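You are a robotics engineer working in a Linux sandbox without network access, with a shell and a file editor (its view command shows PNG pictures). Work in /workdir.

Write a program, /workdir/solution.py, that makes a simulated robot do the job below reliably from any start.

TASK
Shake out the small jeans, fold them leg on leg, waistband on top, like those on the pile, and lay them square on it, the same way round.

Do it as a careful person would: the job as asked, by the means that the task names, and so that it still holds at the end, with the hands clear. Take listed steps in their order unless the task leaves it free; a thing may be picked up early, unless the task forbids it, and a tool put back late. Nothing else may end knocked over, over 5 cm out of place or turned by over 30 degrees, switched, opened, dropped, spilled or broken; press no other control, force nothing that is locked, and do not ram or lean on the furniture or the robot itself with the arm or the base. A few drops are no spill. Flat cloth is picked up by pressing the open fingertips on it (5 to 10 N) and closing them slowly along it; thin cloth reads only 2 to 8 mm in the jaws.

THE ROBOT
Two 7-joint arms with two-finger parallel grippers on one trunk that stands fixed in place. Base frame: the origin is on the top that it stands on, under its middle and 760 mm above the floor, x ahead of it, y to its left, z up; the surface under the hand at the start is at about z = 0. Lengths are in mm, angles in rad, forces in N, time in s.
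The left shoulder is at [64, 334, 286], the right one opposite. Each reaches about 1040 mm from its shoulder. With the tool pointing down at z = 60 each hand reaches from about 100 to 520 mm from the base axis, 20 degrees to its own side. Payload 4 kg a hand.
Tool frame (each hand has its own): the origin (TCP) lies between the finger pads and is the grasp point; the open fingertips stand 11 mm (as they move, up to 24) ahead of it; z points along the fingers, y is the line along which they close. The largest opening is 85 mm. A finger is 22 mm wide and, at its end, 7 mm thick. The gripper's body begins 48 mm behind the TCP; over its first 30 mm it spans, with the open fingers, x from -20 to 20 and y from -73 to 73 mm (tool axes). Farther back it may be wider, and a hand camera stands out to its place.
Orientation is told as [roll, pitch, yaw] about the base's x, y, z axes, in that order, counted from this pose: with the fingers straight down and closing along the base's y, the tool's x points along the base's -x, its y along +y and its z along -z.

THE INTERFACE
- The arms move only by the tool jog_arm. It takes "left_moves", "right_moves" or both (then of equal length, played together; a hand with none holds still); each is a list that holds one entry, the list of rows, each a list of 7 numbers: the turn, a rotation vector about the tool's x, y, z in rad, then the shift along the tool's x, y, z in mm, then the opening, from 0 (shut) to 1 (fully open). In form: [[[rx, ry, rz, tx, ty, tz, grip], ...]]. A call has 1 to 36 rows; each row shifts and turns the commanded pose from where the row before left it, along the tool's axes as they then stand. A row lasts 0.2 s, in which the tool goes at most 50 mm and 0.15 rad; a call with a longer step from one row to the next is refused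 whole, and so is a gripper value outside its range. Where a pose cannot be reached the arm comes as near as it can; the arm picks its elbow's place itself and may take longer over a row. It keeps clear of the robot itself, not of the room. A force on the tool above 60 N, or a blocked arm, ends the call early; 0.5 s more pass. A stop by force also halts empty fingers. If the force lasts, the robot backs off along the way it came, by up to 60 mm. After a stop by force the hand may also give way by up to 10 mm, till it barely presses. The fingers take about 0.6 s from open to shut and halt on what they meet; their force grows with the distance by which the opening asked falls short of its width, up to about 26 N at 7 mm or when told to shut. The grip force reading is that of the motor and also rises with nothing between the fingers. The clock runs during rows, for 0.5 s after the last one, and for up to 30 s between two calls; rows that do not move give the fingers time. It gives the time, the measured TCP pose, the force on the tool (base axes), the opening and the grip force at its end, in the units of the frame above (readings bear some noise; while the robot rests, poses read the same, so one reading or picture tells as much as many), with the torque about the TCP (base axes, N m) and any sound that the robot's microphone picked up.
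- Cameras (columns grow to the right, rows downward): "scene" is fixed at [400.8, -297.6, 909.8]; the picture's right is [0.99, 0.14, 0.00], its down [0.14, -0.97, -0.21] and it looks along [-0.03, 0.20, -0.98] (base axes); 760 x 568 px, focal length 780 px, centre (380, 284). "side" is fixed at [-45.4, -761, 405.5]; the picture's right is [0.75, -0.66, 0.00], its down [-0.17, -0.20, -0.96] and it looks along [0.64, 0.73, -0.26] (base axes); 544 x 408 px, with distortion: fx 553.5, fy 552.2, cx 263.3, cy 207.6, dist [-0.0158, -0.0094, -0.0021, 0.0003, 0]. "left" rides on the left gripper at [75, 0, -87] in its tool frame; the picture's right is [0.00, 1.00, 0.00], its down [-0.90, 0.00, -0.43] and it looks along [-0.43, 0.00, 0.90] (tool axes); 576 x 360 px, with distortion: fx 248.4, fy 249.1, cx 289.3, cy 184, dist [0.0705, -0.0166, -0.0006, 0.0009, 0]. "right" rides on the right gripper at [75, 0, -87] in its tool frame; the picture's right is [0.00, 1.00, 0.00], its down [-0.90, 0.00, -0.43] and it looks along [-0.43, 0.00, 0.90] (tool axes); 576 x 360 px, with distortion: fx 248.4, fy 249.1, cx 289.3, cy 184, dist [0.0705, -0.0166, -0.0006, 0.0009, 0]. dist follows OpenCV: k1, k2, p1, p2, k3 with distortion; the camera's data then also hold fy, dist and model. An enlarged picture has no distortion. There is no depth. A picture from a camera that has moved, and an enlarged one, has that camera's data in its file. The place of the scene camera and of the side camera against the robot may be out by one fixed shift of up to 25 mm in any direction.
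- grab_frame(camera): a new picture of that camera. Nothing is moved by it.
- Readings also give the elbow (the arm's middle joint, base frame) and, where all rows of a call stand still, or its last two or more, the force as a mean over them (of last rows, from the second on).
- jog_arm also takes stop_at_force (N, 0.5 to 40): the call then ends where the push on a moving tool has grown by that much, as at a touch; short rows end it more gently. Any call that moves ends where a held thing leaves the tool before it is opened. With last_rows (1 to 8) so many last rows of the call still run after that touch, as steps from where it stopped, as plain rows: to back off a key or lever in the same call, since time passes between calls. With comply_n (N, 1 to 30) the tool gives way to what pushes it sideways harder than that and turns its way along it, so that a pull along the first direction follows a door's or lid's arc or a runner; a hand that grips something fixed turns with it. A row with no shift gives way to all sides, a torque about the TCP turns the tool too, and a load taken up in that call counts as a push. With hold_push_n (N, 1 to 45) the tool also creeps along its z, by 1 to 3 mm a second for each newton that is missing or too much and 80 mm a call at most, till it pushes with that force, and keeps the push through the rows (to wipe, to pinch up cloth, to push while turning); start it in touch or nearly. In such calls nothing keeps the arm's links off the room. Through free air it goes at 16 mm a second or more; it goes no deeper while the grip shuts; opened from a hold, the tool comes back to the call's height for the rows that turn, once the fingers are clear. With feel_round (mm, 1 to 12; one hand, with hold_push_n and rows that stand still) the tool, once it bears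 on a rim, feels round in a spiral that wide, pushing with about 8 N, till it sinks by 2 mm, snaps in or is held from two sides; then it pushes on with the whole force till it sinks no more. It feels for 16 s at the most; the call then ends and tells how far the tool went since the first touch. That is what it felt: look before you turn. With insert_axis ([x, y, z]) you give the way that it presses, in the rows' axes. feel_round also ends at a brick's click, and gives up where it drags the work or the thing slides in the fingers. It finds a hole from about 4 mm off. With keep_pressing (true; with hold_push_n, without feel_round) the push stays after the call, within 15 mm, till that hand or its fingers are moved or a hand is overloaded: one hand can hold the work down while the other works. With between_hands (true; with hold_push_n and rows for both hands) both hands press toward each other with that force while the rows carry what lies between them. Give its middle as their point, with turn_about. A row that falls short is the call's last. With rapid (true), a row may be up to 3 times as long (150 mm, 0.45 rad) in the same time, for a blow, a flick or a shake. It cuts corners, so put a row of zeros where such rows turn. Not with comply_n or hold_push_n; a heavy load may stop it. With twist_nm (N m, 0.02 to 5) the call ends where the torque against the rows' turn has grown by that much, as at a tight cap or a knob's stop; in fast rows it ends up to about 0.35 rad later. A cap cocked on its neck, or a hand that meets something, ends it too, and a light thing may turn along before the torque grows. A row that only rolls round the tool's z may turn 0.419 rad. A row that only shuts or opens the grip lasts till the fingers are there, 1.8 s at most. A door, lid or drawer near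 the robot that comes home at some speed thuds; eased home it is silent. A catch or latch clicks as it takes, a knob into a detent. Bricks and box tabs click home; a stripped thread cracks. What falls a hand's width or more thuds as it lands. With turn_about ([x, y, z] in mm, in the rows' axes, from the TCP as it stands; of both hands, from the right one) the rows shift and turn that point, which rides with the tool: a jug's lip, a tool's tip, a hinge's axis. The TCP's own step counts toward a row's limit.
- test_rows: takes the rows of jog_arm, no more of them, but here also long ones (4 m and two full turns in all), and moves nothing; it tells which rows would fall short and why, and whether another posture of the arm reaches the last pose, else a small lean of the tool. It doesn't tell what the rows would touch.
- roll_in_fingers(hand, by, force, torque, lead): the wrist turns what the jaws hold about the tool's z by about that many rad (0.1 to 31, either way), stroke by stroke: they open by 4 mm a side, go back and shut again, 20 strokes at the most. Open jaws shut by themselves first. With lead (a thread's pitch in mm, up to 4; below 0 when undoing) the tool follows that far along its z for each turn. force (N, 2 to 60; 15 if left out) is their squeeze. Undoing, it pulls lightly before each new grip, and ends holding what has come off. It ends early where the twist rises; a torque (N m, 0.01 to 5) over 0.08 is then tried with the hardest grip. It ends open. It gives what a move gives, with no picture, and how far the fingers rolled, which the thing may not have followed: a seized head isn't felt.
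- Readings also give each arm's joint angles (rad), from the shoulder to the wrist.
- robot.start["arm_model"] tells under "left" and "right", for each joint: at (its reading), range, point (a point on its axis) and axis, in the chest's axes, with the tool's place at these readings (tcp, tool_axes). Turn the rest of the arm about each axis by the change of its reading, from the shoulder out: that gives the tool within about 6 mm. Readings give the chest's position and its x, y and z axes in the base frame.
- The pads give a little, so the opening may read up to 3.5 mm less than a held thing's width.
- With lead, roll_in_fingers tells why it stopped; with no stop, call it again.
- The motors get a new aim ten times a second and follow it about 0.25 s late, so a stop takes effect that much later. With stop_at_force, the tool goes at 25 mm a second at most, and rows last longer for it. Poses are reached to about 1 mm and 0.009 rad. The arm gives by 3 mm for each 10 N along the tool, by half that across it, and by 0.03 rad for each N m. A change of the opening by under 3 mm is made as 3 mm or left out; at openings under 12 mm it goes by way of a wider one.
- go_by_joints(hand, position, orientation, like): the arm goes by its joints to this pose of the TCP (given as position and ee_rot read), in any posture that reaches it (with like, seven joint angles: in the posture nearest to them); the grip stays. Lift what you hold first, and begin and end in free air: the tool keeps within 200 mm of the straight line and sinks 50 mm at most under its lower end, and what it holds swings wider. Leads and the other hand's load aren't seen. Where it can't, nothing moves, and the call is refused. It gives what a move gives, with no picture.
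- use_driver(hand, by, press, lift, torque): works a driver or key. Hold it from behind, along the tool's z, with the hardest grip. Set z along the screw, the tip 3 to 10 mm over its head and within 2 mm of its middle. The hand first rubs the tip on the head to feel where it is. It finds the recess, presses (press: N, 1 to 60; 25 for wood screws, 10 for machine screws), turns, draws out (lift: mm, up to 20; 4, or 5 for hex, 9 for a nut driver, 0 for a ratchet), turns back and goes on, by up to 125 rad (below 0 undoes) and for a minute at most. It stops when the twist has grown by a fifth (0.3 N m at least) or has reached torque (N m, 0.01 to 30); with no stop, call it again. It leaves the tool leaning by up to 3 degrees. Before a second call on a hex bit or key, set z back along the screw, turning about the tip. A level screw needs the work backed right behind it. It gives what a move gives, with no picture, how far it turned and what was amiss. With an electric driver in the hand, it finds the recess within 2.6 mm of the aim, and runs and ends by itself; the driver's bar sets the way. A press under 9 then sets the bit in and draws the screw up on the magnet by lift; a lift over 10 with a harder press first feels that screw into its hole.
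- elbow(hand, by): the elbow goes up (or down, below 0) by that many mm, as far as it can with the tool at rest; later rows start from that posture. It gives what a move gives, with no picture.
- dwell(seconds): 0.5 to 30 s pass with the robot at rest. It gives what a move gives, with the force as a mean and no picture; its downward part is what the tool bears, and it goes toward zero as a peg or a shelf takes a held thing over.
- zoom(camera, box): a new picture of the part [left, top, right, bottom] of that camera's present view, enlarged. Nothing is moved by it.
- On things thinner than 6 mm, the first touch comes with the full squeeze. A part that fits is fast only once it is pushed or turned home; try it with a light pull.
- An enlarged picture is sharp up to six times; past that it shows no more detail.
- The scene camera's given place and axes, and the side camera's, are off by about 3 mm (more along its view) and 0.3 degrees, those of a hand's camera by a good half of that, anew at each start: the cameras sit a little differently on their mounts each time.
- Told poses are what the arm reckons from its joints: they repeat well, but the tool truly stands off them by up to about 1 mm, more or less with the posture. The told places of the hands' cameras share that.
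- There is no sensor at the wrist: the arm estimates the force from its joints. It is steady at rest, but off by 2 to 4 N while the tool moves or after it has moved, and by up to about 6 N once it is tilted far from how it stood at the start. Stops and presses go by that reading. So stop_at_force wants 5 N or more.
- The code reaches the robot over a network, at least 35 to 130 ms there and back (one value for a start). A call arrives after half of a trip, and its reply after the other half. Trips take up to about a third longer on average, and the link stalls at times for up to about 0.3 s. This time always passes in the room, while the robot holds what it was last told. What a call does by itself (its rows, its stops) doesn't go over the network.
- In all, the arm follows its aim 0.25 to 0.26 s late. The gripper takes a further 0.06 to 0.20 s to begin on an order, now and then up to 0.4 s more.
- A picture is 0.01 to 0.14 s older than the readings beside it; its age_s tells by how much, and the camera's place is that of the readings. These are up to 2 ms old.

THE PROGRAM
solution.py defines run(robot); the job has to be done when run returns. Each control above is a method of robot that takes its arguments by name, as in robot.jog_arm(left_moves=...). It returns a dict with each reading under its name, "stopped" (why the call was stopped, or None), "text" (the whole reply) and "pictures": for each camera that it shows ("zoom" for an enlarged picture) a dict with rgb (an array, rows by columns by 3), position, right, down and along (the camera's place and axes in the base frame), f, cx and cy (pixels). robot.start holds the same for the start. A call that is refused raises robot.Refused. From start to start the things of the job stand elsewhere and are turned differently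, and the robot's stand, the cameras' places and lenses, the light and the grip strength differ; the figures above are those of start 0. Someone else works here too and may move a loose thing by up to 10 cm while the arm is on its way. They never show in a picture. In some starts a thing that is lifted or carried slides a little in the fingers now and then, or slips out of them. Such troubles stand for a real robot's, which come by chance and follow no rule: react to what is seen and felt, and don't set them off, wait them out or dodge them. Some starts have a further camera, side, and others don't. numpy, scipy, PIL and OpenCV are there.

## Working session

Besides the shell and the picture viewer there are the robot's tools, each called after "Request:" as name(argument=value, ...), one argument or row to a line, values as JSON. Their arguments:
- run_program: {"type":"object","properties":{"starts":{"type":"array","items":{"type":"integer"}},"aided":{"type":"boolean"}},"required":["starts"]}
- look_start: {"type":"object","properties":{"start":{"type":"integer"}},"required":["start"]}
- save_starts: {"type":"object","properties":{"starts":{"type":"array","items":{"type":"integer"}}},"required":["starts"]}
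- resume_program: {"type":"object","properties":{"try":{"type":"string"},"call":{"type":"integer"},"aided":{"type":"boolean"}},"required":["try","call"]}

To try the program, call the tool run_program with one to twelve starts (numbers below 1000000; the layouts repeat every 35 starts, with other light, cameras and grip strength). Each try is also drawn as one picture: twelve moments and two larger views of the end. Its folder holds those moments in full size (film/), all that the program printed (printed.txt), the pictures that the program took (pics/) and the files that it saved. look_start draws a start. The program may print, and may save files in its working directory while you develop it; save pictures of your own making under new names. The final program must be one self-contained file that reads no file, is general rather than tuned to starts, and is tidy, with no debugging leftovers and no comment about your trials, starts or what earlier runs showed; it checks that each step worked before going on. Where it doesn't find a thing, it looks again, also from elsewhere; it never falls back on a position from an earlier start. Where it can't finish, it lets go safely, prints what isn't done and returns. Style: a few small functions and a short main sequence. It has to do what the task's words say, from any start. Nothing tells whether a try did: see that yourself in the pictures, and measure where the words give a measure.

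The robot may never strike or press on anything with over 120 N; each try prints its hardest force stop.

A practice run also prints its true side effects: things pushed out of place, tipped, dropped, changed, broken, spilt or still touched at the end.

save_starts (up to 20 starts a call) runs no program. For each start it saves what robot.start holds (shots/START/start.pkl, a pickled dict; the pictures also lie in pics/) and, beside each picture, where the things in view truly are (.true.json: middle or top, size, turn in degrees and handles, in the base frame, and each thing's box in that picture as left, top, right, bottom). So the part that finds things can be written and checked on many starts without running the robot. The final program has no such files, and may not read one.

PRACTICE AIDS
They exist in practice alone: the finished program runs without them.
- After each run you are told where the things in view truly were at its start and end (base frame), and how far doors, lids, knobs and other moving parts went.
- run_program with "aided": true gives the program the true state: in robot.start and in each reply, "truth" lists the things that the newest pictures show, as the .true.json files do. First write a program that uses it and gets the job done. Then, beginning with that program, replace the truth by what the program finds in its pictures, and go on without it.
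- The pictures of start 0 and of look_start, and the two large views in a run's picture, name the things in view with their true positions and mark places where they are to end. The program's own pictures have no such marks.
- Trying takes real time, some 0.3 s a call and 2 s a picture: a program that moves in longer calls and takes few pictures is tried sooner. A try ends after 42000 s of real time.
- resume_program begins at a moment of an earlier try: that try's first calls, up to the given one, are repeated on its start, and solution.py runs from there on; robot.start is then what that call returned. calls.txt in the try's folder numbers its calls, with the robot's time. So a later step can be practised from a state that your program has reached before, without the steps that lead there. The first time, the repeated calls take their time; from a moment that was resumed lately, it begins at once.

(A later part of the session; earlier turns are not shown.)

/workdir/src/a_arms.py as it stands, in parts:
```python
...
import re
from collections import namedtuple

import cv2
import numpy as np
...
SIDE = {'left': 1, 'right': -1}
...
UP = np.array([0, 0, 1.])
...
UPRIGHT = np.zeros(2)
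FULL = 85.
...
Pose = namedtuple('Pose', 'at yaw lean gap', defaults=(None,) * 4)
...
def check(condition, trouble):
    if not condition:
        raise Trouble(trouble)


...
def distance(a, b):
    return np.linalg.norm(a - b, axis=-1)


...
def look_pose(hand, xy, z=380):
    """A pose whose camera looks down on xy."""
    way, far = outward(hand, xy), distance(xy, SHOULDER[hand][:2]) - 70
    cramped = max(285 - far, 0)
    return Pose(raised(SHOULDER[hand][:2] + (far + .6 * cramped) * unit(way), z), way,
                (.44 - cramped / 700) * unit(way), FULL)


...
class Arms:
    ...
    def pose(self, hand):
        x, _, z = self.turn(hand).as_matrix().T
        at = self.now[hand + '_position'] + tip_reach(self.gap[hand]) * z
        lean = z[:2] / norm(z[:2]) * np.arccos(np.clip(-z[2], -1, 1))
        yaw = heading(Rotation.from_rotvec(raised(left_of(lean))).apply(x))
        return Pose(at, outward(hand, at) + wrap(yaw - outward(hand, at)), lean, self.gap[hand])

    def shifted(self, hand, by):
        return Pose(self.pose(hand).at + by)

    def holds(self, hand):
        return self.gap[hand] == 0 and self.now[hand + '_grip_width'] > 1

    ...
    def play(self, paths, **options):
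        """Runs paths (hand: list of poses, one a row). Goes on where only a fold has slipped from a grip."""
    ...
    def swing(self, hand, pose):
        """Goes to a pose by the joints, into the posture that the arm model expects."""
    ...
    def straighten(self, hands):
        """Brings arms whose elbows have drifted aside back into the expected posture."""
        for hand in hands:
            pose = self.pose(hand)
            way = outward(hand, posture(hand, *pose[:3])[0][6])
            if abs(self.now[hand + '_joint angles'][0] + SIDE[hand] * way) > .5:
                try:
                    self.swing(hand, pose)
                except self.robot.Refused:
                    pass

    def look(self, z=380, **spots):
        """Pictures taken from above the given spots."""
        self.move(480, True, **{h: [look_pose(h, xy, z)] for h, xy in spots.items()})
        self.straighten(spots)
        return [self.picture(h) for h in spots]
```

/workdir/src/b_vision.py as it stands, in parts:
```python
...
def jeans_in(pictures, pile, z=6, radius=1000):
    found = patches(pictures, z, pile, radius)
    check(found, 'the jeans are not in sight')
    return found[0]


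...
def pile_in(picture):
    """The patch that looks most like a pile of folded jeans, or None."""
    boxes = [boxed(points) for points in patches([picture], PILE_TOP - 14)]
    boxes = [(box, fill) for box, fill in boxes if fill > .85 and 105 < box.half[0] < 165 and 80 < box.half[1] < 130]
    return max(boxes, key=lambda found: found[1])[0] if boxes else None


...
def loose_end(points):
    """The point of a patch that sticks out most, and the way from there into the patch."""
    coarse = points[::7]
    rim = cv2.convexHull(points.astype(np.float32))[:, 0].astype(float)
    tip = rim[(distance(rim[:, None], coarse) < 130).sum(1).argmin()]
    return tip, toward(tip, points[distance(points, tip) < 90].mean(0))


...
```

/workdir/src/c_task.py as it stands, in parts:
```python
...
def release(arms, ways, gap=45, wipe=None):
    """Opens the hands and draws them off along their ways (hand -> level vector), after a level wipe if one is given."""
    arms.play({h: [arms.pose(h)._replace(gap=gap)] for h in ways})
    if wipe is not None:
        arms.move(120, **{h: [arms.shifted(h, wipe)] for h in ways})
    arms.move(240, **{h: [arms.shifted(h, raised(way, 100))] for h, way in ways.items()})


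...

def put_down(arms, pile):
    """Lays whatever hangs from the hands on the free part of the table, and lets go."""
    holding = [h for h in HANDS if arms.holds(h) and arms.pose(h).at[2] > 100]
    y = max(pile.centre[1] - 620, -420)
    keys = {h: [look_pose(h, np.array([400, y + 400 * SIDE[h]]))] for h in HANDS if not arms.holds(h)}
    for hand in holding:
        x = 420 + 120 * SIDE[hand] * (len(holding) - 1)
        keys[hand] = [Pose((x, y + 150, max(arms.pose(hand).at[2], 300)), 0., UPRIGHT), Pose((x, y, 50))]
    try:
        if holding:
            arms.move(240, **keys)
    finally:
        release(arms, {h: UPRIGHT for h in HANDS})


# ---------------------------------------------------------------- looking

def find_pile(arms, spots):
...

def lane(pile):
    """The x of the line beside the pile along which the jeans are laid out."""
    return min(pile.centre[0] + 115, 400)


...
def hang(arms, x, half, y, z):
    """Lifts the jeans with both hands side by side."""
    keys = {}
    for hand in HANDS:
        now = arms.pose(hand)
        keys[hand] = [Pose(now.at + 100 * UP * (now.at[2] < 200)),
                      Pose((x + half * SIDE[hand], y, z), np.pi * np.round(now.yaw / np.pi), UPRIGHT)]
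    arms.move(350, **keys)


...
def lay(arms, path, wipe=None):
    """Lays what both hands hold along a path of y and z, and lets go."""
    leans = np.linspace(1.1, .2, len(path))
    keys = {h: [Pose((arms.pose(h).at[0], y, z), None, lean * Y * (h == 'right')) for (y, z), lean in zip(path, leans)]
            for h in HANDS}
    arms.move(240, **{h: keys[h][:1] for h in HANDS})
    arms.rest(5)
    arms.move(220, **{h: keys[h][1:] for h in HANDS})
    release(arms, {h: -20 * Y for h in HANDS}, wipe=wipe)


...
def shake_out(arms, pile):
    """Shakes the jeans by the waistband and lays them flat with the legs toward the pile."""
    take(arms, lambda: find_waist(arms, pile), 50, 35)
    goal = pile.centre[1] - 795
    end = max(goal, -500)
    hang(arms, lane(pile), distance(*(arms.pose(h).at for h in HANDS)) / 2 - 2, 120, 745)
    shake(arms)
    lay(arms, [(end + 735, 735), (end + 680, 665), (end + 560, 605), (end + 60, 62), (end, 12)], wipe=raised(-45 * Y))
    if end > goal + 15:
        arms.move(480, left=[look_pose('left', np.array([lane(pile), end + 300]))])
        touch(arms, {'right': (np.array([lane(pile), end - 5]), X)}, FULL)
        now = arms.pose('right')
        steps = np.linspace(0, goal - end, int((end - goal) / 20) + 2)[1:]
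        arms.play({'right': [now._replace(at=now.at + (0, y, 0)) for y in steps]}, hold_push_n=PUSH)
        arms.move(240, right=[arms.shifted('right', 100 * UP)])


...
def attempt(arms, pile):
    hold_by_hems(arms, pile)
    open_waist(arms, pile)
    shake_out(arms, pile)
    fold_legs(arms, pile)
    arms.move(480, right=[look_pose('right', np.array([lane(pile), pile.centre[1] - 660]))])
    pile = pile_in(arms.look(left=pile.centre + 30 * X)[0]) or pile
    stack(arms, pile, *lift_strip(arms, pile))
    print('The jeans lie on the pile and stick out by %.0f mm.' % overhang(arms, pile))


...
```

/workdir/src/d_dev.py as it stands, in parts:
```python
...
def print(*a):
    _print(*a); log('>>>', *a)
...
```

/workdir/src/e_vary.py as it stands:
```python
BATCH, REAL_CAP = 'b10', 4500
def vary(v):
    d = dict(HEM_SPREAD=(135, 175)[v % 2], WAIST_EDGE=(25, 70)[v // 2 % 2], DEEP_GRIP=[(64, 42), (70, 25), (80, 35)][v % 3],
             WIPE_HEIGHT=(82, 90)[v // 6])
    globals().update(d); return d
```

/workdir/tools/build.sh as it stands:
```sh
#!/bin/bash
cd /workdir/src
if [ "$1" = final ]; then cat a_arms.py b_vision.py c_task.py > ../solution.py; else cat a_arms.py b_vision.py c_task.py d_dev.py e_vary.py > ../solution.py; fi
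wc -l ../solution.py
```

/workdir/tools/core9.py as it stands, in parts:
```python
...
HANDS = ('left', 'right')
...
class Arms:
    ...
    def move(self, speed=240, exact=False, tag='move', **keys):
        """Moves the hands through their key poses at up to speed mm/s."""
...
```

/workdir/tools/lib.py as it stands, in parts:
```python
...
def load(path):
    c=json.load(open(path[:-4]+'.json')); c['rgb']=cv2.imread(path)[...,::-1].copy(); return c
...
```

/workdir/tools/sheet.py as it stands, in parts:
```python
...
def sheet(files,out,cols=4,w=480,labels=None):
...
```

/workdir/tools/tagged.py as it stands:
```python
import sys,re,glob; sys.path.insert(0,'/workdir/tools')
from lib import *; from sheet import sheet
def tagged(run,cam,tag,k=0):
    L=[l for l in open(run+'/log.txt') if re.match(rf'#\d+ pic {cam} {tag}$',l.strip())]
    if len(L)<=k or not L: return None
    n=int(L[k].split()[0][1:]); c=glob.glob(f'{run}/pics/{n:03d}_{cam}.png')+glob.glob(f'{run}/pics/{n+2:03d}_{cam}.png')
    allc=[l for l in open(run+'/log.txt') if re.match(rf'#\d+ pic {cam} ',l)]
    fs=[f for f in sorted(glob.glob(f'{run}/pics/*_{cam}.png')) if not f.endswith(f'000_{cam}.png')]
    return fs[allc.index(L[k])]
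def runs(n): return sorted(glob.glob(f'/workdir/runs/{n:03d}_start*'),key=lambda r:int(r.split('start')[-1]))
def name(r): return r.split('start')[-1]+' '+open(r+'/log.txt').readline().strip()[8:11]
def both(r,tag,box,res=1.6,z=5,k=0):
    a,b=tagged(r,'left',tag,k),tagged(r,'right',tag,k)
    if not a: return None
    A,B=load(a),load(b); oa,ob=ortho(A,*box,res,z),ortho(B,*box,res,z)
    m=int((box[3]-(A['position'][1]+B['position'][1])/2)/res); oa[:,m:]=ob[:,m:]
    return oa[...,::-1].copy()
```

```bash
cd /workdir; python3 - <<'EOF'
import re
s=open('src/c_task.py').read()
s=s.replace("""    release(arms, {h: -20 * Y for h in HANDS}, wipe=wipe)""","""    release(arms, {h: -20 * Y for h in HANDS}, 45 if wipe is None else 30, wipe)""")
s=s.replace("""    arms.move(480, right=[look_pose('right', np.array([lane(pile), pile.centre[1] - 660]))])
    pile = pile_in(arms.look(left=pile.centre + 30 * X)[0]) or pile
""","""    pile = follow_pile(arms, pile)
""")
s=s.replace('''def lane(pile):''','''def follow_pile(arms, pile):
    """The pile as it stands now."""
    picture, _ = arms.look(left=pile.centre + 30 * X, right=np.array([lane(pile) + 50, pile.centre[1] - 660]))
    seen = pile_in(picture) or pile
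    return seen._replace(along=seen.along * np.sign(seen.along @ pile.along))


def lane(pile):''')
open('src/c_task.py','w').write(s)
EOF
tools/build.sh; for n in 0 1 2 3 4 5 7 8 12 20 21 23 25 30 32 34; do echo $n; done | xargs -P2 -I{} sh -c 'python3 tools/dry.py {} > /tmp/dry_{}.txt 2>&1'; for n in 0 1 2 3 4 5 7 8 12 20 21 23 25 30 32 34; do grep -v 'stick out\|straighten' /tmp/dry_$n.txt | cut -c1-240; done
```

```text
874 ../solution.py
==== 0 [325. 164.]
#50 [72.0/6] shake_out.lay.release.move s22 l:[488,-545,12] w30.0 F[0,0,0] L[31,-43] q[1.2,1.5,0.3,0.4,0.1,0.4,-1.4] r:[311,-545,12] w30.0 F[0,0,0] L[1,21] q[-0.8,0.7,0.2,2.0,-0.5,0.8,1.4] 
[] 131 10
==== 1 [475. 414.]
#25 [37.7/3] open_waist.hang.move s21 l:[545,110,730] w4 F[0,0,0] L[46,-24] q[0.4,0.1,0.0,0.6,-0.1,1.5,-0.4] r:[195,110,730] w4 F[0,0,0] L[26,41] q[-0.8,-0.2,-1.7,0.6,-0.2,1.7,-1.1] 
[] 129 10
==== 2 [425. 464.]
[] 128 10
==== 3 [275. 414.]
[] 132 9
==== 4 [275. 364.]
#25 [37.1/3] open_waist.hang.move s16 l:[494,60,730] w4 F[0,0,0] L[43,-26] q[0.6,0.1,0.0,0.6,0.0,1.5,-0.6] r:[224,60,730] w4 F[0,0,0] L[35,33] q[-0.7,-0.2,-1.5,0.6,-0.1,1.7,-1.0] 
[] 128 9
==== 5 [375. 364.]
#25 [37.7/3] open_waist.hang.move s13 l:[545,60,730] w4 F[0,0,0] L[47,-26] q[0.5,0.2,0.0,0.6,-0.0,1.4,-0.5] r:[195,60,730] w4 F[0,0,0] L[30,36] q[-0.6,-0.1,-1.7,0.6,0.1,1.7,-1.1] 
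[] 128 9
==== 7 [425. 164.]
#25 [38.1/3] open_waist.hang.move s13 l:[545,60,730] w4 F[0,0,0] L[47,-26] q[0.5,0.2,0.0,0.6,-0.0,1.4,-0.5] r:[195,60,730] w4 F[0,0,0] L[30,36] q[-0.6,-0.3,-1.3,0.6,-0.3,1.8,-1.0] 
#50 [72.6/6] shake_out.lay.release.move s22 l:[488,-545,12] w30.0 F[0,0,0] L[31,-43] q[1.2,1.5,0.3,0.4,0.1,0.3,-1.4] r:[312,-545,12] w30.0 F[0,0,0] L[1,21] q[-0.8,0.7,0.2,2.0,-0.5,0.8,1.4] 
[] 132 9
==== 8 [325. 464.]
[] 128 9
==== 12 [425.  64.]
#28 [46.5/4] open_waist.lay.move s41 l:[505,-480,14] w4 F[0,0,0] L[21,-37] q[1.1,1.3,-0.0,0.6,0.1,0.4,-1.1] r:[235,-480,14] w4 F[0,0,0] L[0,17] q[-0.8,0.6,0.3,2.3,-0.6,0.6,1.6] 
#50 [73.6/7] shake_out.lay.release.move s22 l:[488,-545,12] w30.0 F[0,0,0] L[31,-43] q[1.2,1.5,0.3,0.4,0.1,0.3,-1.4] r:[312,-545,12] w30.0 F[0,0,0] L[1,22] q[-0.8,0.7,0.2,2.0,-0.5,0.9,1.4] 
[] 131 9
==== 20 [325. 364.]
[] 128 8
==== 21 [275. 314.]
#25 [37.9/2] open_waist.hang.move s17 l:[534,60,730] w4 F[0,0,0] L[46,-26] q[0.5,0.1,0.0,0.6,0.0,1.5,-0.5] r:[184,60,730] w4 F[0,0,0] L[27,38] q[-0.5,-0.2,-1.5,0.6,-0.1,1.8,-1.1] 
[] 130 8
==== 23 [225. 164.]
#25 [38.9/2] open_waist.hang.move s32 l:[484,60,730] w4 F[0,0,0] L[43,-26] q[0.6,0.1,0.0,0.6,0.0,1.6,-0.6] r:[134,60,730] w4 F[0,0,0] L[11,43] q[-0.3,-0.1,-1.3,0.6,-0.3,1.8,-1.2] 
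#28 [46.4/4] open_waist.lay.move s17 l:[484,-480,14] w4 F[0,0,0] L[20,-35] q[1.1,1.3,0.0,0.6,0.0,0.5,-1.1] r:[134,-480,14] w4 F[0,0,0] L[-7,21] q[-0.9,0.6,0.4,2.4,-0.4,0.6,1.6] 
[] 134 9
==== 25 [475. 214.]
#25 [38.1/3] open_waist.hang.move s13 l:[545,60,730] w4 F[0,0,0] L[47,-26] q[0.5,0.2,0.0,0.6,-0.0,1.4,-0.5] r:[195,60,730] w4 F[0,0,0] L[30,36] q[-0.6,-0.2,-1.4,0.6,-0.2,1.8,-1.0] 
#50 [72.8/6] shake_out.lay.release.move s22 l:[488,-545,12] w30.0 F[0,0,0] L[31,-43] q[1.2,1.5,0.3,0.4,0.1,0.3,-1.4] r:[312,-545,12] w30.0 F[0,0,0] L[1,21] q[-0.8,0.7,0.2,2.0,-0.5,0.8,1.4] 
[] 132 9
==== 30 [475. 114.]
#25 [38.1/2] open_waist.hang.move s16 l:[505,60,730] w4 F[0,0,0] L[44,-27] q[0.6,0.1,0.0,0.6,-0.0,1.5,-0.5] r:[235,60,730] w4 F[0,0,0] L[35,33] q[-0.8,-0.4,-1.0,0.6,-0.7,1.8,-0.8] 
#50 [72.8/5] shake_out.lay.release.move s22 l:[488,-545,12] w30.0 F[0,0,0] L[30,-43] q[1.2,1.5,0.3,0.4,0.1,0.3,-1.4] r:[312,-545,12] w30.0 F[0,0,0] L[1,21] q[-0.8,0.7,0.2,2.0,-0.5,0.8,1.4] 
[] 130 8
==== 32 [425. 364.]
[] 128 8
==== 34 [375. 414.]
[] 128 7
```

```bash
cd /workdir; python3 - <<'EOF'
s=open('src/c_task.py').read()
a=s.index('def put_down'); b=s.index('# ---------------------------------------------------------------- looking')
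s=s[:a]+'''def put_down(arms, pile):
    """Lays whatever hangs from the hands on the free part of the table, lets go and lifts the hands."""
    hanging = [h for h in HANDS if arms.holds(h) and arms.pose(h).at[2] > 100]
    y = max(pile.centre[1] - 620, -420)
    keys = {h: [look_pose(h, np.array([400, y + 450 * SIDE[h]]))] for h in HANDS if not arms.holds(h)}
    for hand in hanging:
        x = 420 + 120 * SIDE[hand] * (len(hanging) - 1)
        keys[hand] = [Pose((x, y + 150, np.clip(arms.pose(hand).at[2], 300, 750)), 0., UPRIGHT), Pose((x, y, 50))]
    with suppress(Trouble, arms.robot.Refused):
        if hanging:
            arms.move(240, **keys)
    with suppress(Trouble, arms.robot.Refused):
        arms.play({h: [arms.pose(h)._replace(gap=FULL)] * 2 for h in HANDS})
        arms.move(240, **{h: [arms.shifted(h, max(200 - arms.pose(h).at[2], 0) * UP)] for h in HANDS})


'''+s[b:]
s=s.replace('''    """Lifts the jeans with both hands side by side."""
''','''    """Lifts the jeans with both hands side by side."""
    check(all(map(arms.holds, HANDS)), 'the jeans slipped from a hand')
''')
s=s.replace("end = max(goal, -500)","end = max(goal, -470)")
open('src/c_task.py','w').write(s)
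s=open('src/a_arms.py').read()
s=s.replace("from collections import namedtuple\n","from collections import namedtuple\nfrom contextlib import suppress\n")
s=s.replace('''        self.move(480, True, **{h: [look_pose(h, xy, z)] for h, xy in spots.items()})
        self.straighten(spots)''','''        try:
            self.move(480, True, **{h: [look_pose(h, xy, z)] for h, xy in spots.items()})
        except Trouble:
            for hand, xy in spots.items():
                self.swing(hand, look_pose(hand, xy, z))
        self.straighten(spots)''')
s=s.replace('''                try:
                    self.swing(hand, pose)
                except self.robot.Refused:
                    pass
''','''                with suppress(self.robot.Refused):
                    self.swing(hand, pose)
''')
open('src/a_arms.py','w').write(s)
EOF
tools/build.sh; python3 tools/dry.py 0; python3 tools/dry.py 12
cat > /tmp/a4.py <<'EOF'
import sys,glob; sys.path.insert(0,'/workdir/tools')
from tagged import *
exec(open('/workdir/src/a_arms.py').read()+open('/workdir/src/b_vision.py').read())
ims=[];lab=[]
for r in runs(9):
    p=pile_in(load(tagged(r,'left','heap')))
    for tag in('open','flat'):
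        if not tagged(r,'left',tag): continue
        P=jeans_in([load(tagged(r,h,tag)) for h in HANDS],p,15)
        box=(50,750,p.centre[1]-1000,p.centre[1]); res=2.5
        o=both(r,tag,box,res); px=lambda q:(int((box[3]-q[1])/res),int((box[1]-q[0])/res))
        tip,way=loose_end(P); cv2.circle(o,px(tip),5,(0,0,255),-1); cv2.line(o,px(tip),px(tip+50*way),(0,0,255),1)
        rim = cv2.convexHull(P.astype(np.float32))[:, 0].astype(float)
        t2=rim[np.maximum(260-distance(rim[:,None],P[::7]),0).sum(1).argmin()]; cv2.circle(o,px(t2),8,(0,255,0),2)
        ims.append(o); lab.append(name(r)+tag)
sheet(ims,'viz/a.png',5,390,lab)
for r in runs(8)+runs(9):
    p=pile_in(load(tagged(r,'left','heap'))); P=jeans_in([load(tagged(r,'right','heap'))],p,15); rim = cv2.convexHull(P.astype(np.float32))[:, 0].astype(float)
    c=np.maximum(260-distance(rim[:,None],P[::7]),0).sum(1); t2=rim[c.argmin()]; print(np.round(t2-loose_end(P)[0]),round(c[distance(rim,t2)>120].min()/c.min(),2),end=' ')
EOF
python3 /tmp/a4.py
```

```text
879 ../solution.py
==== 0 [325. 164.]
>>> The jeans lie on the pile and stick out by -2 mm.
[] 132 4
==== 12 [425.  64.]
#28 [46.5/2] open_waist.lay.move s41 l:[505,-480,14] w4 F[0,0,0] L[21,-37] q[1.1,1.3,-0.0,0.6,0.1,0.4,-1.1] r:[235,-480,14] w4 F[0,0,0] L[0,17] q[-0.8,0.6,0.3,2.3,-0.6,0.6,1.6] 
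>>> The jeans lie on the pile and stick out by -2 mm.
[] 131 4
[0. 0.] 1.09 [0. 0.] 1.17 [0. 0.] 1.15 [4. 0.] 1.13 [0. 0.] 1.15 [4. 0.] 1.17 [0. 0.] 1.16 [0. 0.] 1.18 [0. 0.] 1.17 [0. 0.] 1.13 [0. 0.] 1.11 [0. 0.] 1.15 [0. 0.] 1.13 [0. 0.] 1.17 [0. 0.] 1.11 [0. 0.] 1.18 [0. 0.] 1.1 [0. 0.] 1.13 [0. 0.] 1.15 [0. 0.] 1.15 [0. 0.] 1.19 [-4. -2.] 1.15 [8. 2.] 1.12 [6. 2.] 1.12 
```

View /workdir/viz/a.png

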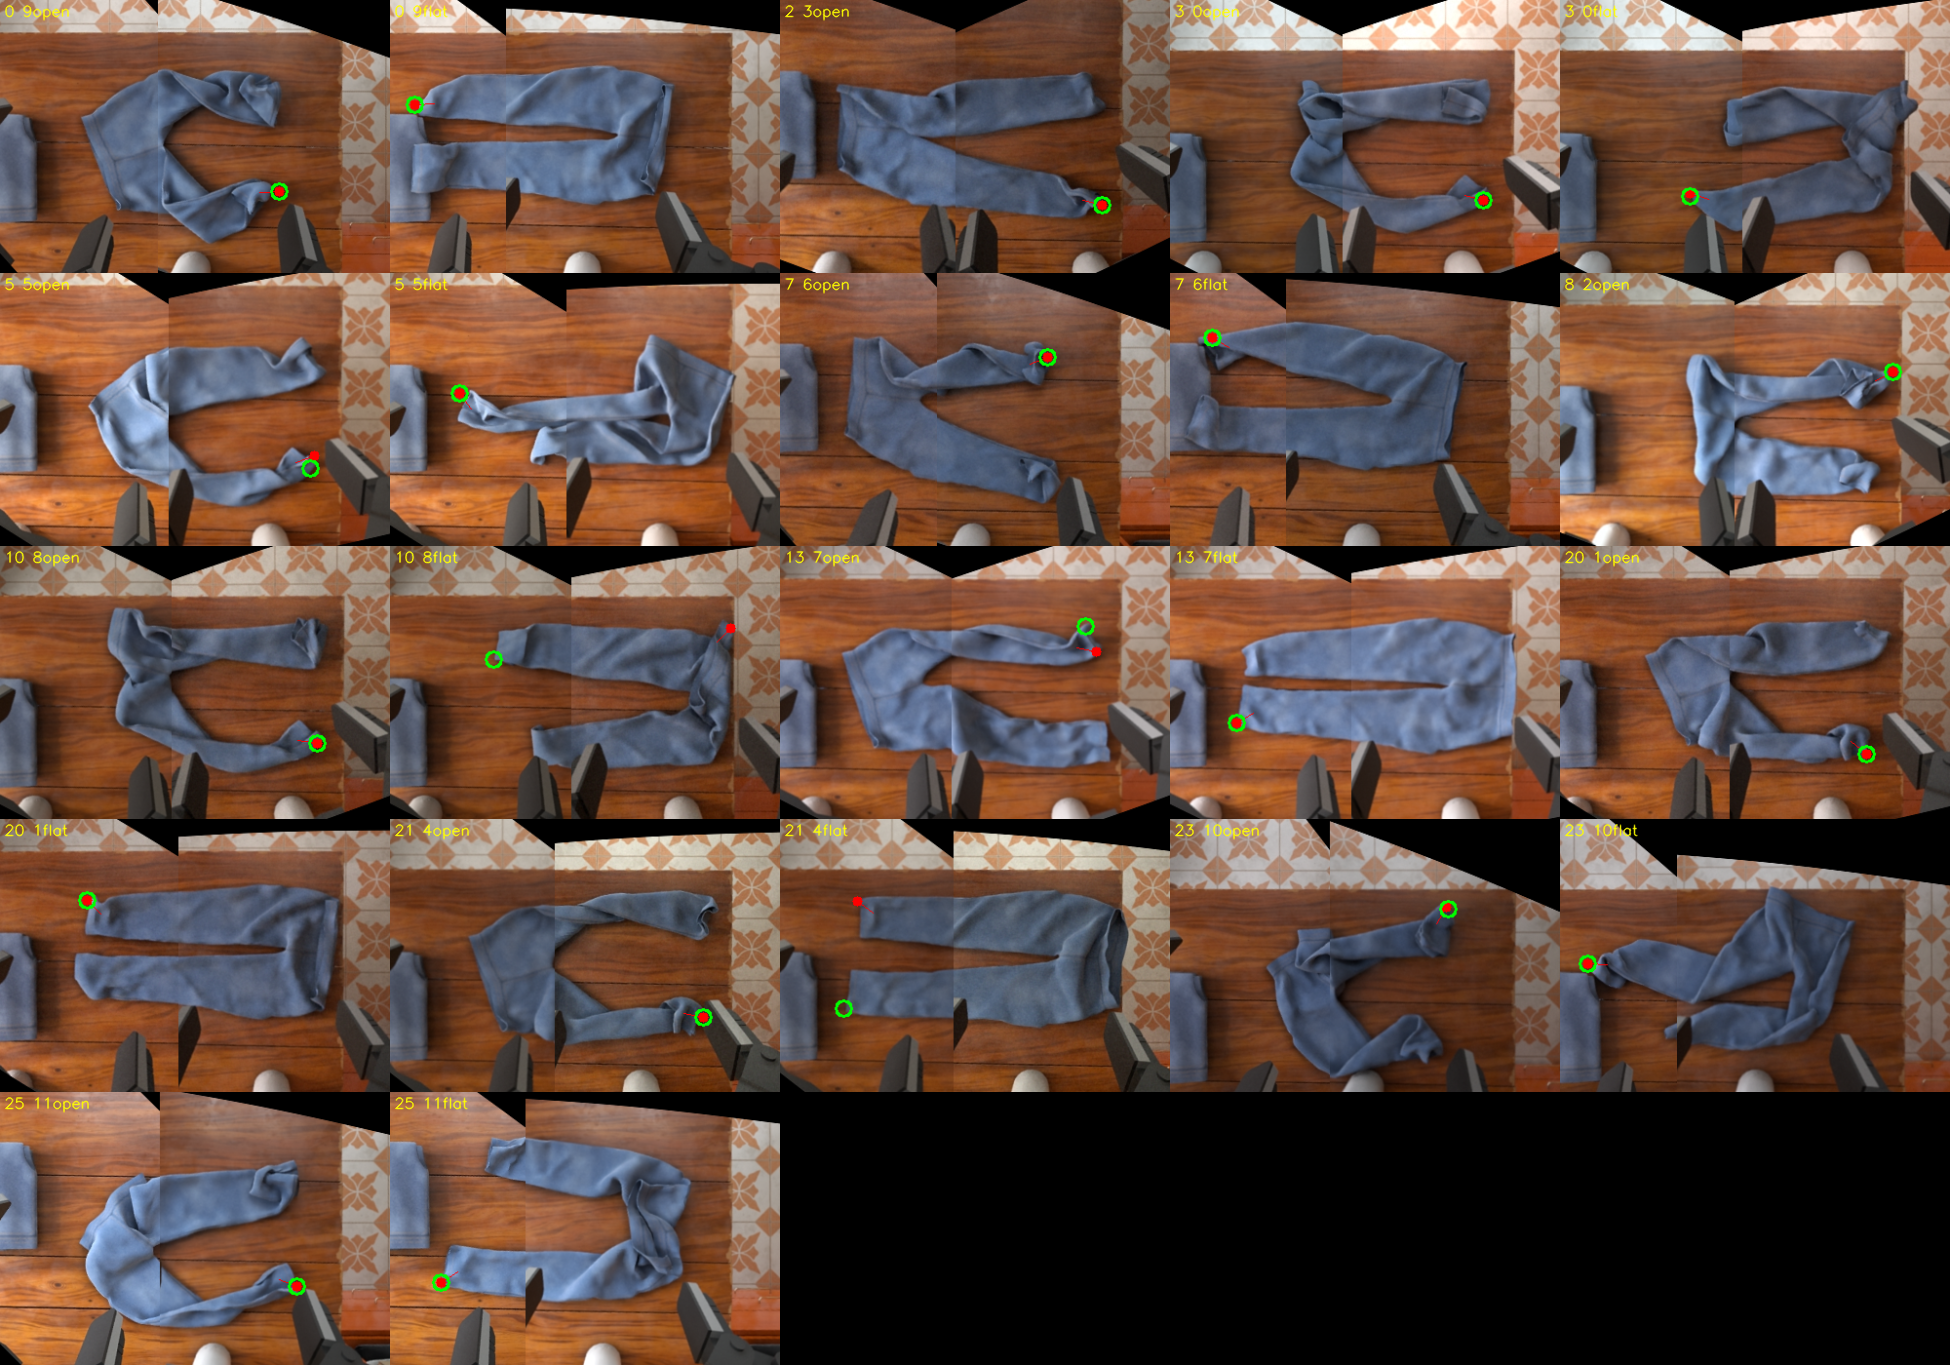

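```bash
cd /workdir; python3 - <<'EOF'
s=open('src/b_vision.py').read()
old="""    coarse = points[::7]
    rim = cv2.convexHull(points.astype(np.float32))[:, 0].astype(float)
    tip = rim[(distance(rim[:, None], coarse) < 130).sum(1).argmin()]
"""
new="""    rim = cv2.convexHull(points.astype(np.float32))[:, 0].astype(float)
    tip = rim[np.maximum(260 - distance(rim[:, None], points[::7]), 0).sum(1).argmin()]
"""
print(old in s, new in s)
open('src/b_vision.py','w').write(s.replace(old,new))
EOF
tools/build.sh; python3 tools/dry.py 3; ls var | grep -c b10; ls runs | tail -3
```

```text
True False
878 ../solution.py
==== 3 [275. 414.]
>>> The jeans lie on the pile and stick out by -2 mm.
[] 132 3
0
009_start5
009_start7
009_start8
```

Request:
run_program(
  starts=[35,36,37,38,40,42,43,47,55,56,58,60],
  aided=true,
)

```text
start 35: the program ran to its end; ended at 157 s after 103 calls; force stops 0; side effects: none; picture: runs/010_start35/film.png
truly, at the start (base frame, mm): small blue jeans middle [517.0, -310.0, 27.0], its own corners (two of the hem, then the upper outer ends) [[517.0, -466.0, 19.0], [577.0, -370.0, 24.0], [595.0, -243.0, 10.0], [518.0, -332.0, 6.0]], the middle of its top edge [516.0, -269.0, 2.0], 26% lying open; folded small jeans middle [325.0, 164.0, 40.0], turned 91.0 degrees; folded small jeans middle [332.0, 168.0, 13.0], turned 89.0 degrees
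truly, at the end (base frame, mm): small blue jeans middle [400.0, -352.0, 7.0], its own corners (two of the hem, then the upper outer ends) [[282.0, 2.0, 15.0], [531.0, -4.0, 10.0], [533.0, -644.0, 26.0], [312.0, -578.0, 33.0]], the middle of its top edge [416.0, -613.0, 7.0], 84% lying open; folded small jeans middle [325.0, 164.0, 40.0], turned 91.0 degrees; folded small jeans middle [332.0, 168.0, 13.0], turned 89.0 degrees
Starting again: the jeans do not lie flat and open
Starting again: there is no clear way for the arms
Starting again: there is no clear way for the arms
Starting again: there is no clear way for the arms
Starting again: there is no clear way for the arms
Starting again: there is no clear way for the arms
Not done: the jeans are not folded and stacked.

start 36: the program ran to its end; ended at 213 s after 105 calls; force stops 0; side effects: none; picture: runs/010_start36/film.png
truly, at the start (base frame, mm): small blue jeans middle [641.0, -54.0, 27.0], its own corners (two of the hem, then the upper outer ends) [[632.0, -209.0, 19.0], [698.0, -117.0, 24.0], [723.0, 9.0, 10.0], [641.0, -76.0, 6.0]], the middle of its top edge [643.0, -12.0, 2.0], 26% lying open; folded small jeans middle [475.0, 414.0, 40.0], turned 91.0 degrees; folded small jeans middle [481.0, 418.0, 13.0], turned 89.0 degrees
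truly, at the end (base frame, mm): small blue jeans middle [384.0, -259.0, 22.0], its own corners (two of the hem, then the upper outer ends) [[474.0, -104.0, 33.0], [432.0, -469.0, 3.0], [281.0, -265.0, 10.0], [487.0, -313.0, 7.0]], the middle of its top edge [366.0, -334.0, 2.0], 34% lying open
Starting again: stopped in row 6 (right hand): the arm was blocked (upper arm on something outside); the commanded pose is now the measured one
Starting again: stopped in row 6 (right hand): the arm was blocked (upper arm on something outside); the commanded pose is now the measured one
Starting again: stopped in row 6 (right hand): the arm was blocked (upper arm on something outside); the commanded pose is now the measured one
Starting again: stopped in row 6 (right hand): the arm was blocked (upper arm on something outside); the commanded pose is now the measured one
time up

start 37: the program ran to its end; ended at 141 s after 96 calls; force stops 0; side effects: none; picture: runs/010_start37/film.png
truly, at the start (base frame, mm): small blue jeans middle [599.0, 26.0, 27.0], its own corners (two of the hem, then the upper outer ends) [[600.0, -130.0, 19.0], [660.0, -33.0, 24.0], [676.0, 94.0, 10.0], [600.0, 4.0, 6.0]], the middle of its top edge [597.0, 67.0, 2.0], 26% lying open; folded small jeans middle [425.0, 464.0, 40.0], turned 91.0 degrees; folded small jeans middle [432.0, 468.0, 13.0], turned 89.0 degrees
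truly, at the end (base frame, mm): small blue jeans middle [409.0, -45.0, 9.0], its own corners (two of the hem, then the upper outer ends) [[300.0, 332.0, 14.0], [478.0, 201.0, 17.0], [517.0, -378.0, 36.0], [292.0, -359.0, 21.0]], the middle of its top edge [413.0, -323.0, 39.0], 76% lying open; folded small jeans middle [425.0, 464.0, 40.0], turned 91.0 degrees
Starting again: the jeans do not lie flat and open
Starting again: there is no clear way for the arms
Starting again: there is no clear way for the arms
Starting again: there is no clear way for the arms
Starting again: there is no clear way for the arms
Starting again: there is no clear way for the arms
Not done: the jeans are not folded and stacked.

start 38: the program ran to its end; ended at 189 s after 103 calls; force stops 0; side effects: none; picture: runs/010_start38/film.png
truly, at the start (base frame, mm): small blue jeans middle [449.0, -60.0, 27.0], its own corners (two of the hem, then the upper outer ends) [[464.0, -216.0, 19.0], [515.0, -113.0, 24.0], [519.0, 15.0, 10.0], [452.0, -82.0, 6.0]], the middle of its top edge [443.0, -19.0, 2.0], 26% lying open; folded small jeans middle [275.0, 414.0, 40.0], turned 91.0 degrees; folded small jeans middle [281.0, 418.0, 13.0], turned 89.0 degrees
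truly, at the end (base frame, mm): small blue jeans middle [261.0, 429.0, 71.0], its own corners (two of the hem, then the upper outer ends) [[332.0, 496.0, 82.0], [299.0, 463.0, 83.0], [133.0, 438.0, 105.0], [125.0, 396.0, 75.0]], the middle of its top edge [155.0, 327.0, 90.0], 24% lying open; folded small jeans middle [275.0, 414.0, 40.0], turned 91.0 degrees; folded small jeans middle [281.0, 418.0, 13.0], turned 89.0 degrees
The jeans lie on the pile and stick out by 43 mm.

start 40: the program ran to its end; ended at 202 s after 103 calls; force stops 0; side effects: none; picture: runs/010_start40/film.png
truly, at the start (base frame, mm): small blue jeans middle [558.0, -97.0, 27.0], its own corners (two of the hem, then the upper outer ends) [[548.0, -253.0, 19.0], [614.0, -160.0, 24.0], [640.0, -35.0, 10.0], [558.0, -119.0, 6.0]], the middle of its top edge [560.0, -55.0, 2.0], 26% lying open; folded small jeans middle [375.0, 364.0, 40.0], turned 91.0 degrees; folded small jeans middle [382.0, 368.0, 13.0], turned 89.0 degrees
truly, at the end (base frame, mm): small blue jeans middle [349.0, 371.0, 72.0], its own corners (two of the hem, then the upper outer ends) [[391.0, 426.0, 69.0], [356.0, 393.0, 77.0], [237.0, 400.0, 85.0], [263.0, 324.0, 107.0]], the middle of its top edge [292.0, 296.0, 74.0], 24% lying open; folded small jeans middle [375.0, 364.0, 40.0], turned 91.0 degrees; folded small jeans middle [382.0, 368.0, 13.0], turned 89.0 degrees
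The jeans lie on the pile and stick out by 36 mm.

start 42: the program ran to its end; ended at 108 s after 82 calls; force stops 0; side effects: pressed on wall shelf with the arm or base; picture: runs/010_start42/film.png
truly, at the start (base frame, mm): small blue jeans middle [612.0, -302.0, 27.0], its own corners (two of the hem, then the upper outer ends) [[623.0, -457.0, 19.0], [676.0, -356.0, 24.0], [684.0, -228.0, 10.0], [615.0, -323.0, 6.0]], the middle of its top edge [608.0, -260.0, 2.0], 26% lying open; folded small jeans middle [425.0, 164.0, 40.0], turned 91.0 degrees; folded small jeans middle [432.0, 168.0, 13.0], turned 89.0 degrees
truly, at the end (base frame, mm): small blue jeans middle [363.0, -102.0, 25.0], its own corners (two of the hem, then the upper outer ends) [[264.0, 28.0, 27.0], [431.0, -121.0, 44.0], [348.0, -97.0, 1.0], [339.0, -242.0, 1.0]], the middle of its top edge [304.0, -172.0, 2.0], 24% lying open; folded small jeans middle [425.0, 164.0, 40.0], turned 91.0 degrees; folded small jeans middle [432.0, 168.0, 13.0], turned 89.0 degrees
Starting again: stopped in row 11 (right hand): the arm was blocked (upper arm on something outside); the commanded pose is now the measured one
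Starting again: stopped in row 3 (right hand): the arm was blocked (upper arm on something outside); the commanded pose is now the measured one
Starting again: stopped in row 2 (right hand): the arm was blocked (upper arm on something outside); the commanded pose is now the measured one
Starting again: stopped in row 2 (right hand): the arm was blocked (upper arm on something outside); the commanded pose is now the measured one
Starting again: stopped in row 2 (right hand): the arm was blocked (upper arm on something outside); the commanded pose is now the measured one
Starting again: stopped in row 2 (right hand): the arm was blocked (upper arm on something outside); the commanded pose is now the measured one
Not done: the jeans are not folded and stacked.

start 43: the program ran to its end; ended at 205 s after 110 calls; force stops 0; side effects: none; picture: runs/010_start43/film.png
truly, at the start (base frame, mm): small blue jeans middle [522.0, 4.0, 27.0], its own corners (two of the hem, then the upper outer ends) [[545.0, -150.0, 20.0], [591.0, -46.0, 24.0], [590.0, 82.0, 10.0], [527.0, -17.0, 6.0]], the middle of its top edge [515.0, 45.0, 2.0], 26% lying open; folded small jeans middle [325.0, 464.0, 40.0], turned 91.0 degrees; folded small jeans middle [331.0, 468.0, 13.0], turned 89.0 degrees
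truly, at the end (base frame, mm): small blue jeans middle [286.0, 478.0, 67.0], its own corners (two of the hem, then the upper outer ends) [[355.0, 517.0, 88.0], [301.0, 513.0, 76.0], [149.0, 507.0, 25.0], [162.0, 491.0, 2.0]], the middle of its top edge [143.0, 394.0, 13.0], 22% lying open; folded small jeans middle [325.0, 464.0, 40.0], turned 91.0 degrees; folded small jeans middle [331.0, 468.0, 13.0], turned 89.0 degrees
The jeans lie on the pile and stick out by 38 mm.

start 47: the program ran to its end; ended at 106 s after 73 calls; force stops 0; side effects: pressed on wall shelf with the arm or base; picture: runs/010_start47/film.png
truly, at the start (base frame, mm): small blue jeans middle [598.0, -413.0, 27.0], its own corners (two of the hem, then the upper outer ends) [[581.0, -567.0, 19.0], [652.0, -478.0, 24.0], [683.0, -354.0, 10.0], [597.0, -434.0, 6.0]], the middle of its top edge [602.0, -371.0, 2.0], 26% lying open; folded small jeans middle [425.0, 64.0, 40.0], turned 91.0 degrees; folded small jeans middle [432.0, 68.0, 13.0], turned 89.0 degrees
truly, at the end (base frame, mm): small blue jeans middle [308.0, -39.0, 31.0], its own corners (two of the hem, then the upper outer ends) [[99.0, 74.0, 10.0], [412.0, -170.0, 2.0], [341.0, 7.0, 63.0], [251.0, -82.0, 2.0]], the middle of its top edge [275.0, -23.0, 2.0], 30% lying open; folded small jeans middle [425.0, 64.0, 40.0], turned 91.0 degrees; folded small jeans middle [432.0, 68.0, 13.0], turned 89.0 degrees
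Starting again: stopped in row 16 (right hand): the arm was blocked; the commanded pose is now the measured one
Starting again: there is no clear way for the arms
Starting again: there is no clear way for the arms
Starting again: there is no clear way for the arms
Starting again: there is no clear way for the arms
Starting again: there is no clear way for the arms
Not done: the jeans are not folded and stacked.

start 55: the program ran to its end; ended at 232 s after 117 calls; force stops 0; side effects: none; picture: runs/010_start55/film.png
truly, at the start (base frame, mm): small blue jeans middle [533.0, -56.0, 27.0], its own corners (two of the hem, then the upper outer ends) [[560.0, -209.0, 19.0], [603.0, -104.0, 24.0], [598.0, 24.0, 10.0], [538.0, -77.0, 6.0]], the middle of its top edge [525.0, -15.0, 2.0], 26% lying open; folded small jeans middle [325.0, 364.0, 40.0], turned 91.0 degrees; folded small jeans middle [332.0, 368.0, 13.0], turned 89.0 degrees
truly, at the end (base frame, mm): small blue jeans middle [307.0, 381.0, 74.0], its own corners (two of the hem, then the upper outer ends) [[309.0, 437.0, 61.0], [276.0, 420.0, 78.0], [163.0, 369.0, 71.0], [155.0, 343.0, 58.0]], the middle of its top edge [234.0, 273.0, 73.0], 23% lying open; folded small jeans middle [325.0, 364.0, 40.0], turned 91.0 degrees; folded small jeans middle [332.0, 368.0, 13.0], turned 89.0 degrees
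The jeans lie on the pile and stick out by 48 mm.

start 56: the program ran to its end; ended at 146 s after 94 calls; force stops 0; side effects: none; picture: runs/010_start56/film.png
truly, at the start (base frame, mm): small blue jeans middle [454.0, -111.0, 27.0], its own corners (two of the hem, then the upper outer ends) [[493.0, -262.0, 19.0], [527.0, -154.0, 24.0], [512.0, -26.0, 10.0], [460.0, -132.0, 6.0]], the middle of its top edge [442.0, -71.0, 2.0], 26% lying open; folded small jeans middle [275.0, 314.0, 40.0], turned 91.0 degrees; folded small jeans middle [282.0, 318.0, 13.0], turned 89.0 degrees
truly, at the end (base frame, mm): small blue jeans middle [380.0, -214.0, 9.0], its own corners (two of the hem, then the upper outer ends) [[284.0, 135.0, 18.0], [497.0, 112.0, 14.0], [505.0, -490.0, 28.0], [274.0, -459.0, 24.0]], the middle of its top edge [387.0, -472.0, 13.0], 78% lying open; folded small jeans middle [275.0, 314.0, 40.0], turned 91.0 degrees
Starting again: the jeans do not lie flat and open
Starting again: there is no clear way for the arms
Starting again: there is no clear way for the arms
Starting again: there is no clear way for the arms
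Starting again: there is no clear way for the arms
Starting again: there is no clear way for the arms
Not done: the jeans are not folded and stacked.

start 58: the program ran to its end; ended at 216 s after 112 calls; force stops 0; side effects: none; picture: runs/010_start58/film.png
truly, at the start (base frame, mm): small blue jeans middle [376.0, -286.0, 27.0], its own corners (two of the hem, then the upper outer ends) [[387.0, -441.0, 19.0], [440.0, -341.0, 24.0], [448.0, -213.0, 10.0], [378.0, -307.0, 6.0]], the middle of its top edge [372.0, -244.0, 2.0], 26% lying open
truly, at the end (base frame, mm): small blue jeans middle [215.0, 154.0, 72.0], its own corners (two of the hem, then the upper outer ends) [[266.0, 246.0, 66.0], [213.0, 205.0, 100.0], [274.0, 200.0, 73.0], [137.0, 184.0, 106.0]], the middle of its top edge [237.0, 144.0, 90.0], 24% lying open; folded small jeans middle [225.0, 164.0, 40.0], turned 91.0 degrees; folded small jeans middle [232.0, 168.0, 13.0], turned 89.0 degrees
The jeans lie on the pile and stick out by 44 mm.

start 60: the program ran to its end; ended at 149 s after 96 calls; force stops 0; side effects: none; picture: runs/010_start60/film.png
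truly, at the start (base frame, mm): small blue jeans middle [644.0, -233.0, 27.0], its own corners (two of the hem, then the upper outer ends) [[657.0, -388.0, 19.0], [709.0, -287.0, 24.0], [716.0, -159.0, 10.0], [647.0, -254.0, 6.0]], the middle of its top edge [639.0, -191.0, 2.0], 26% lying open; folded small jeans middle [475.0, 214.0, 40.0], turned 91.0 degrees; folded small jeans middle [482.0, 218.0, 13.0], turned 89.0 degrees
truly, at the end (base frame, mm): small blue jeans middle [401.0, -62.0, 22.0], its own corners (two of the hem, then the upper outer ends) [[504.0, -57.0, 31.0], [200.0, -48.0, 18.0], [293.0, -127.0, 3.0], [441.0, -8.0, 2.0]], the middle of its top edge [379.0, -63.0, 2.0], 31% lying open; folded small jeans middle [475.0, 214.0, 40.0], turned 91.0 degrees; folded small jeans middle [482.0, 218.0, 13.0], turned 89.0 degrees
Starting again: stopped in row 5 (right hand): the arm was blocked (upper arm on something outside); the commanded pose is now the measured one
Starting again: stopped in row 14 (right hand): the arm was blocked (forearm on something outside); the commanded pose is now the measured one
Starting again: stopped in row 2 (right hand): the arm was blocked (forearm on something outside); the commanded pose is now the measured one
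Starting again: stopped in row 2 (right hand): the arm was blocked (forearm on something outside); the commanded pose is now the measured one
Starting again: stopped in row 4 (right hand): the arm was blocked (upper arm on something outside); the commanded pose is now the measured one
Starting again: stopped in row 2 (right hand): the arm was blocked (upper arm on something outside); the commanded pose is now the measured one
Not done: the jeans are not folded and stacked.
```

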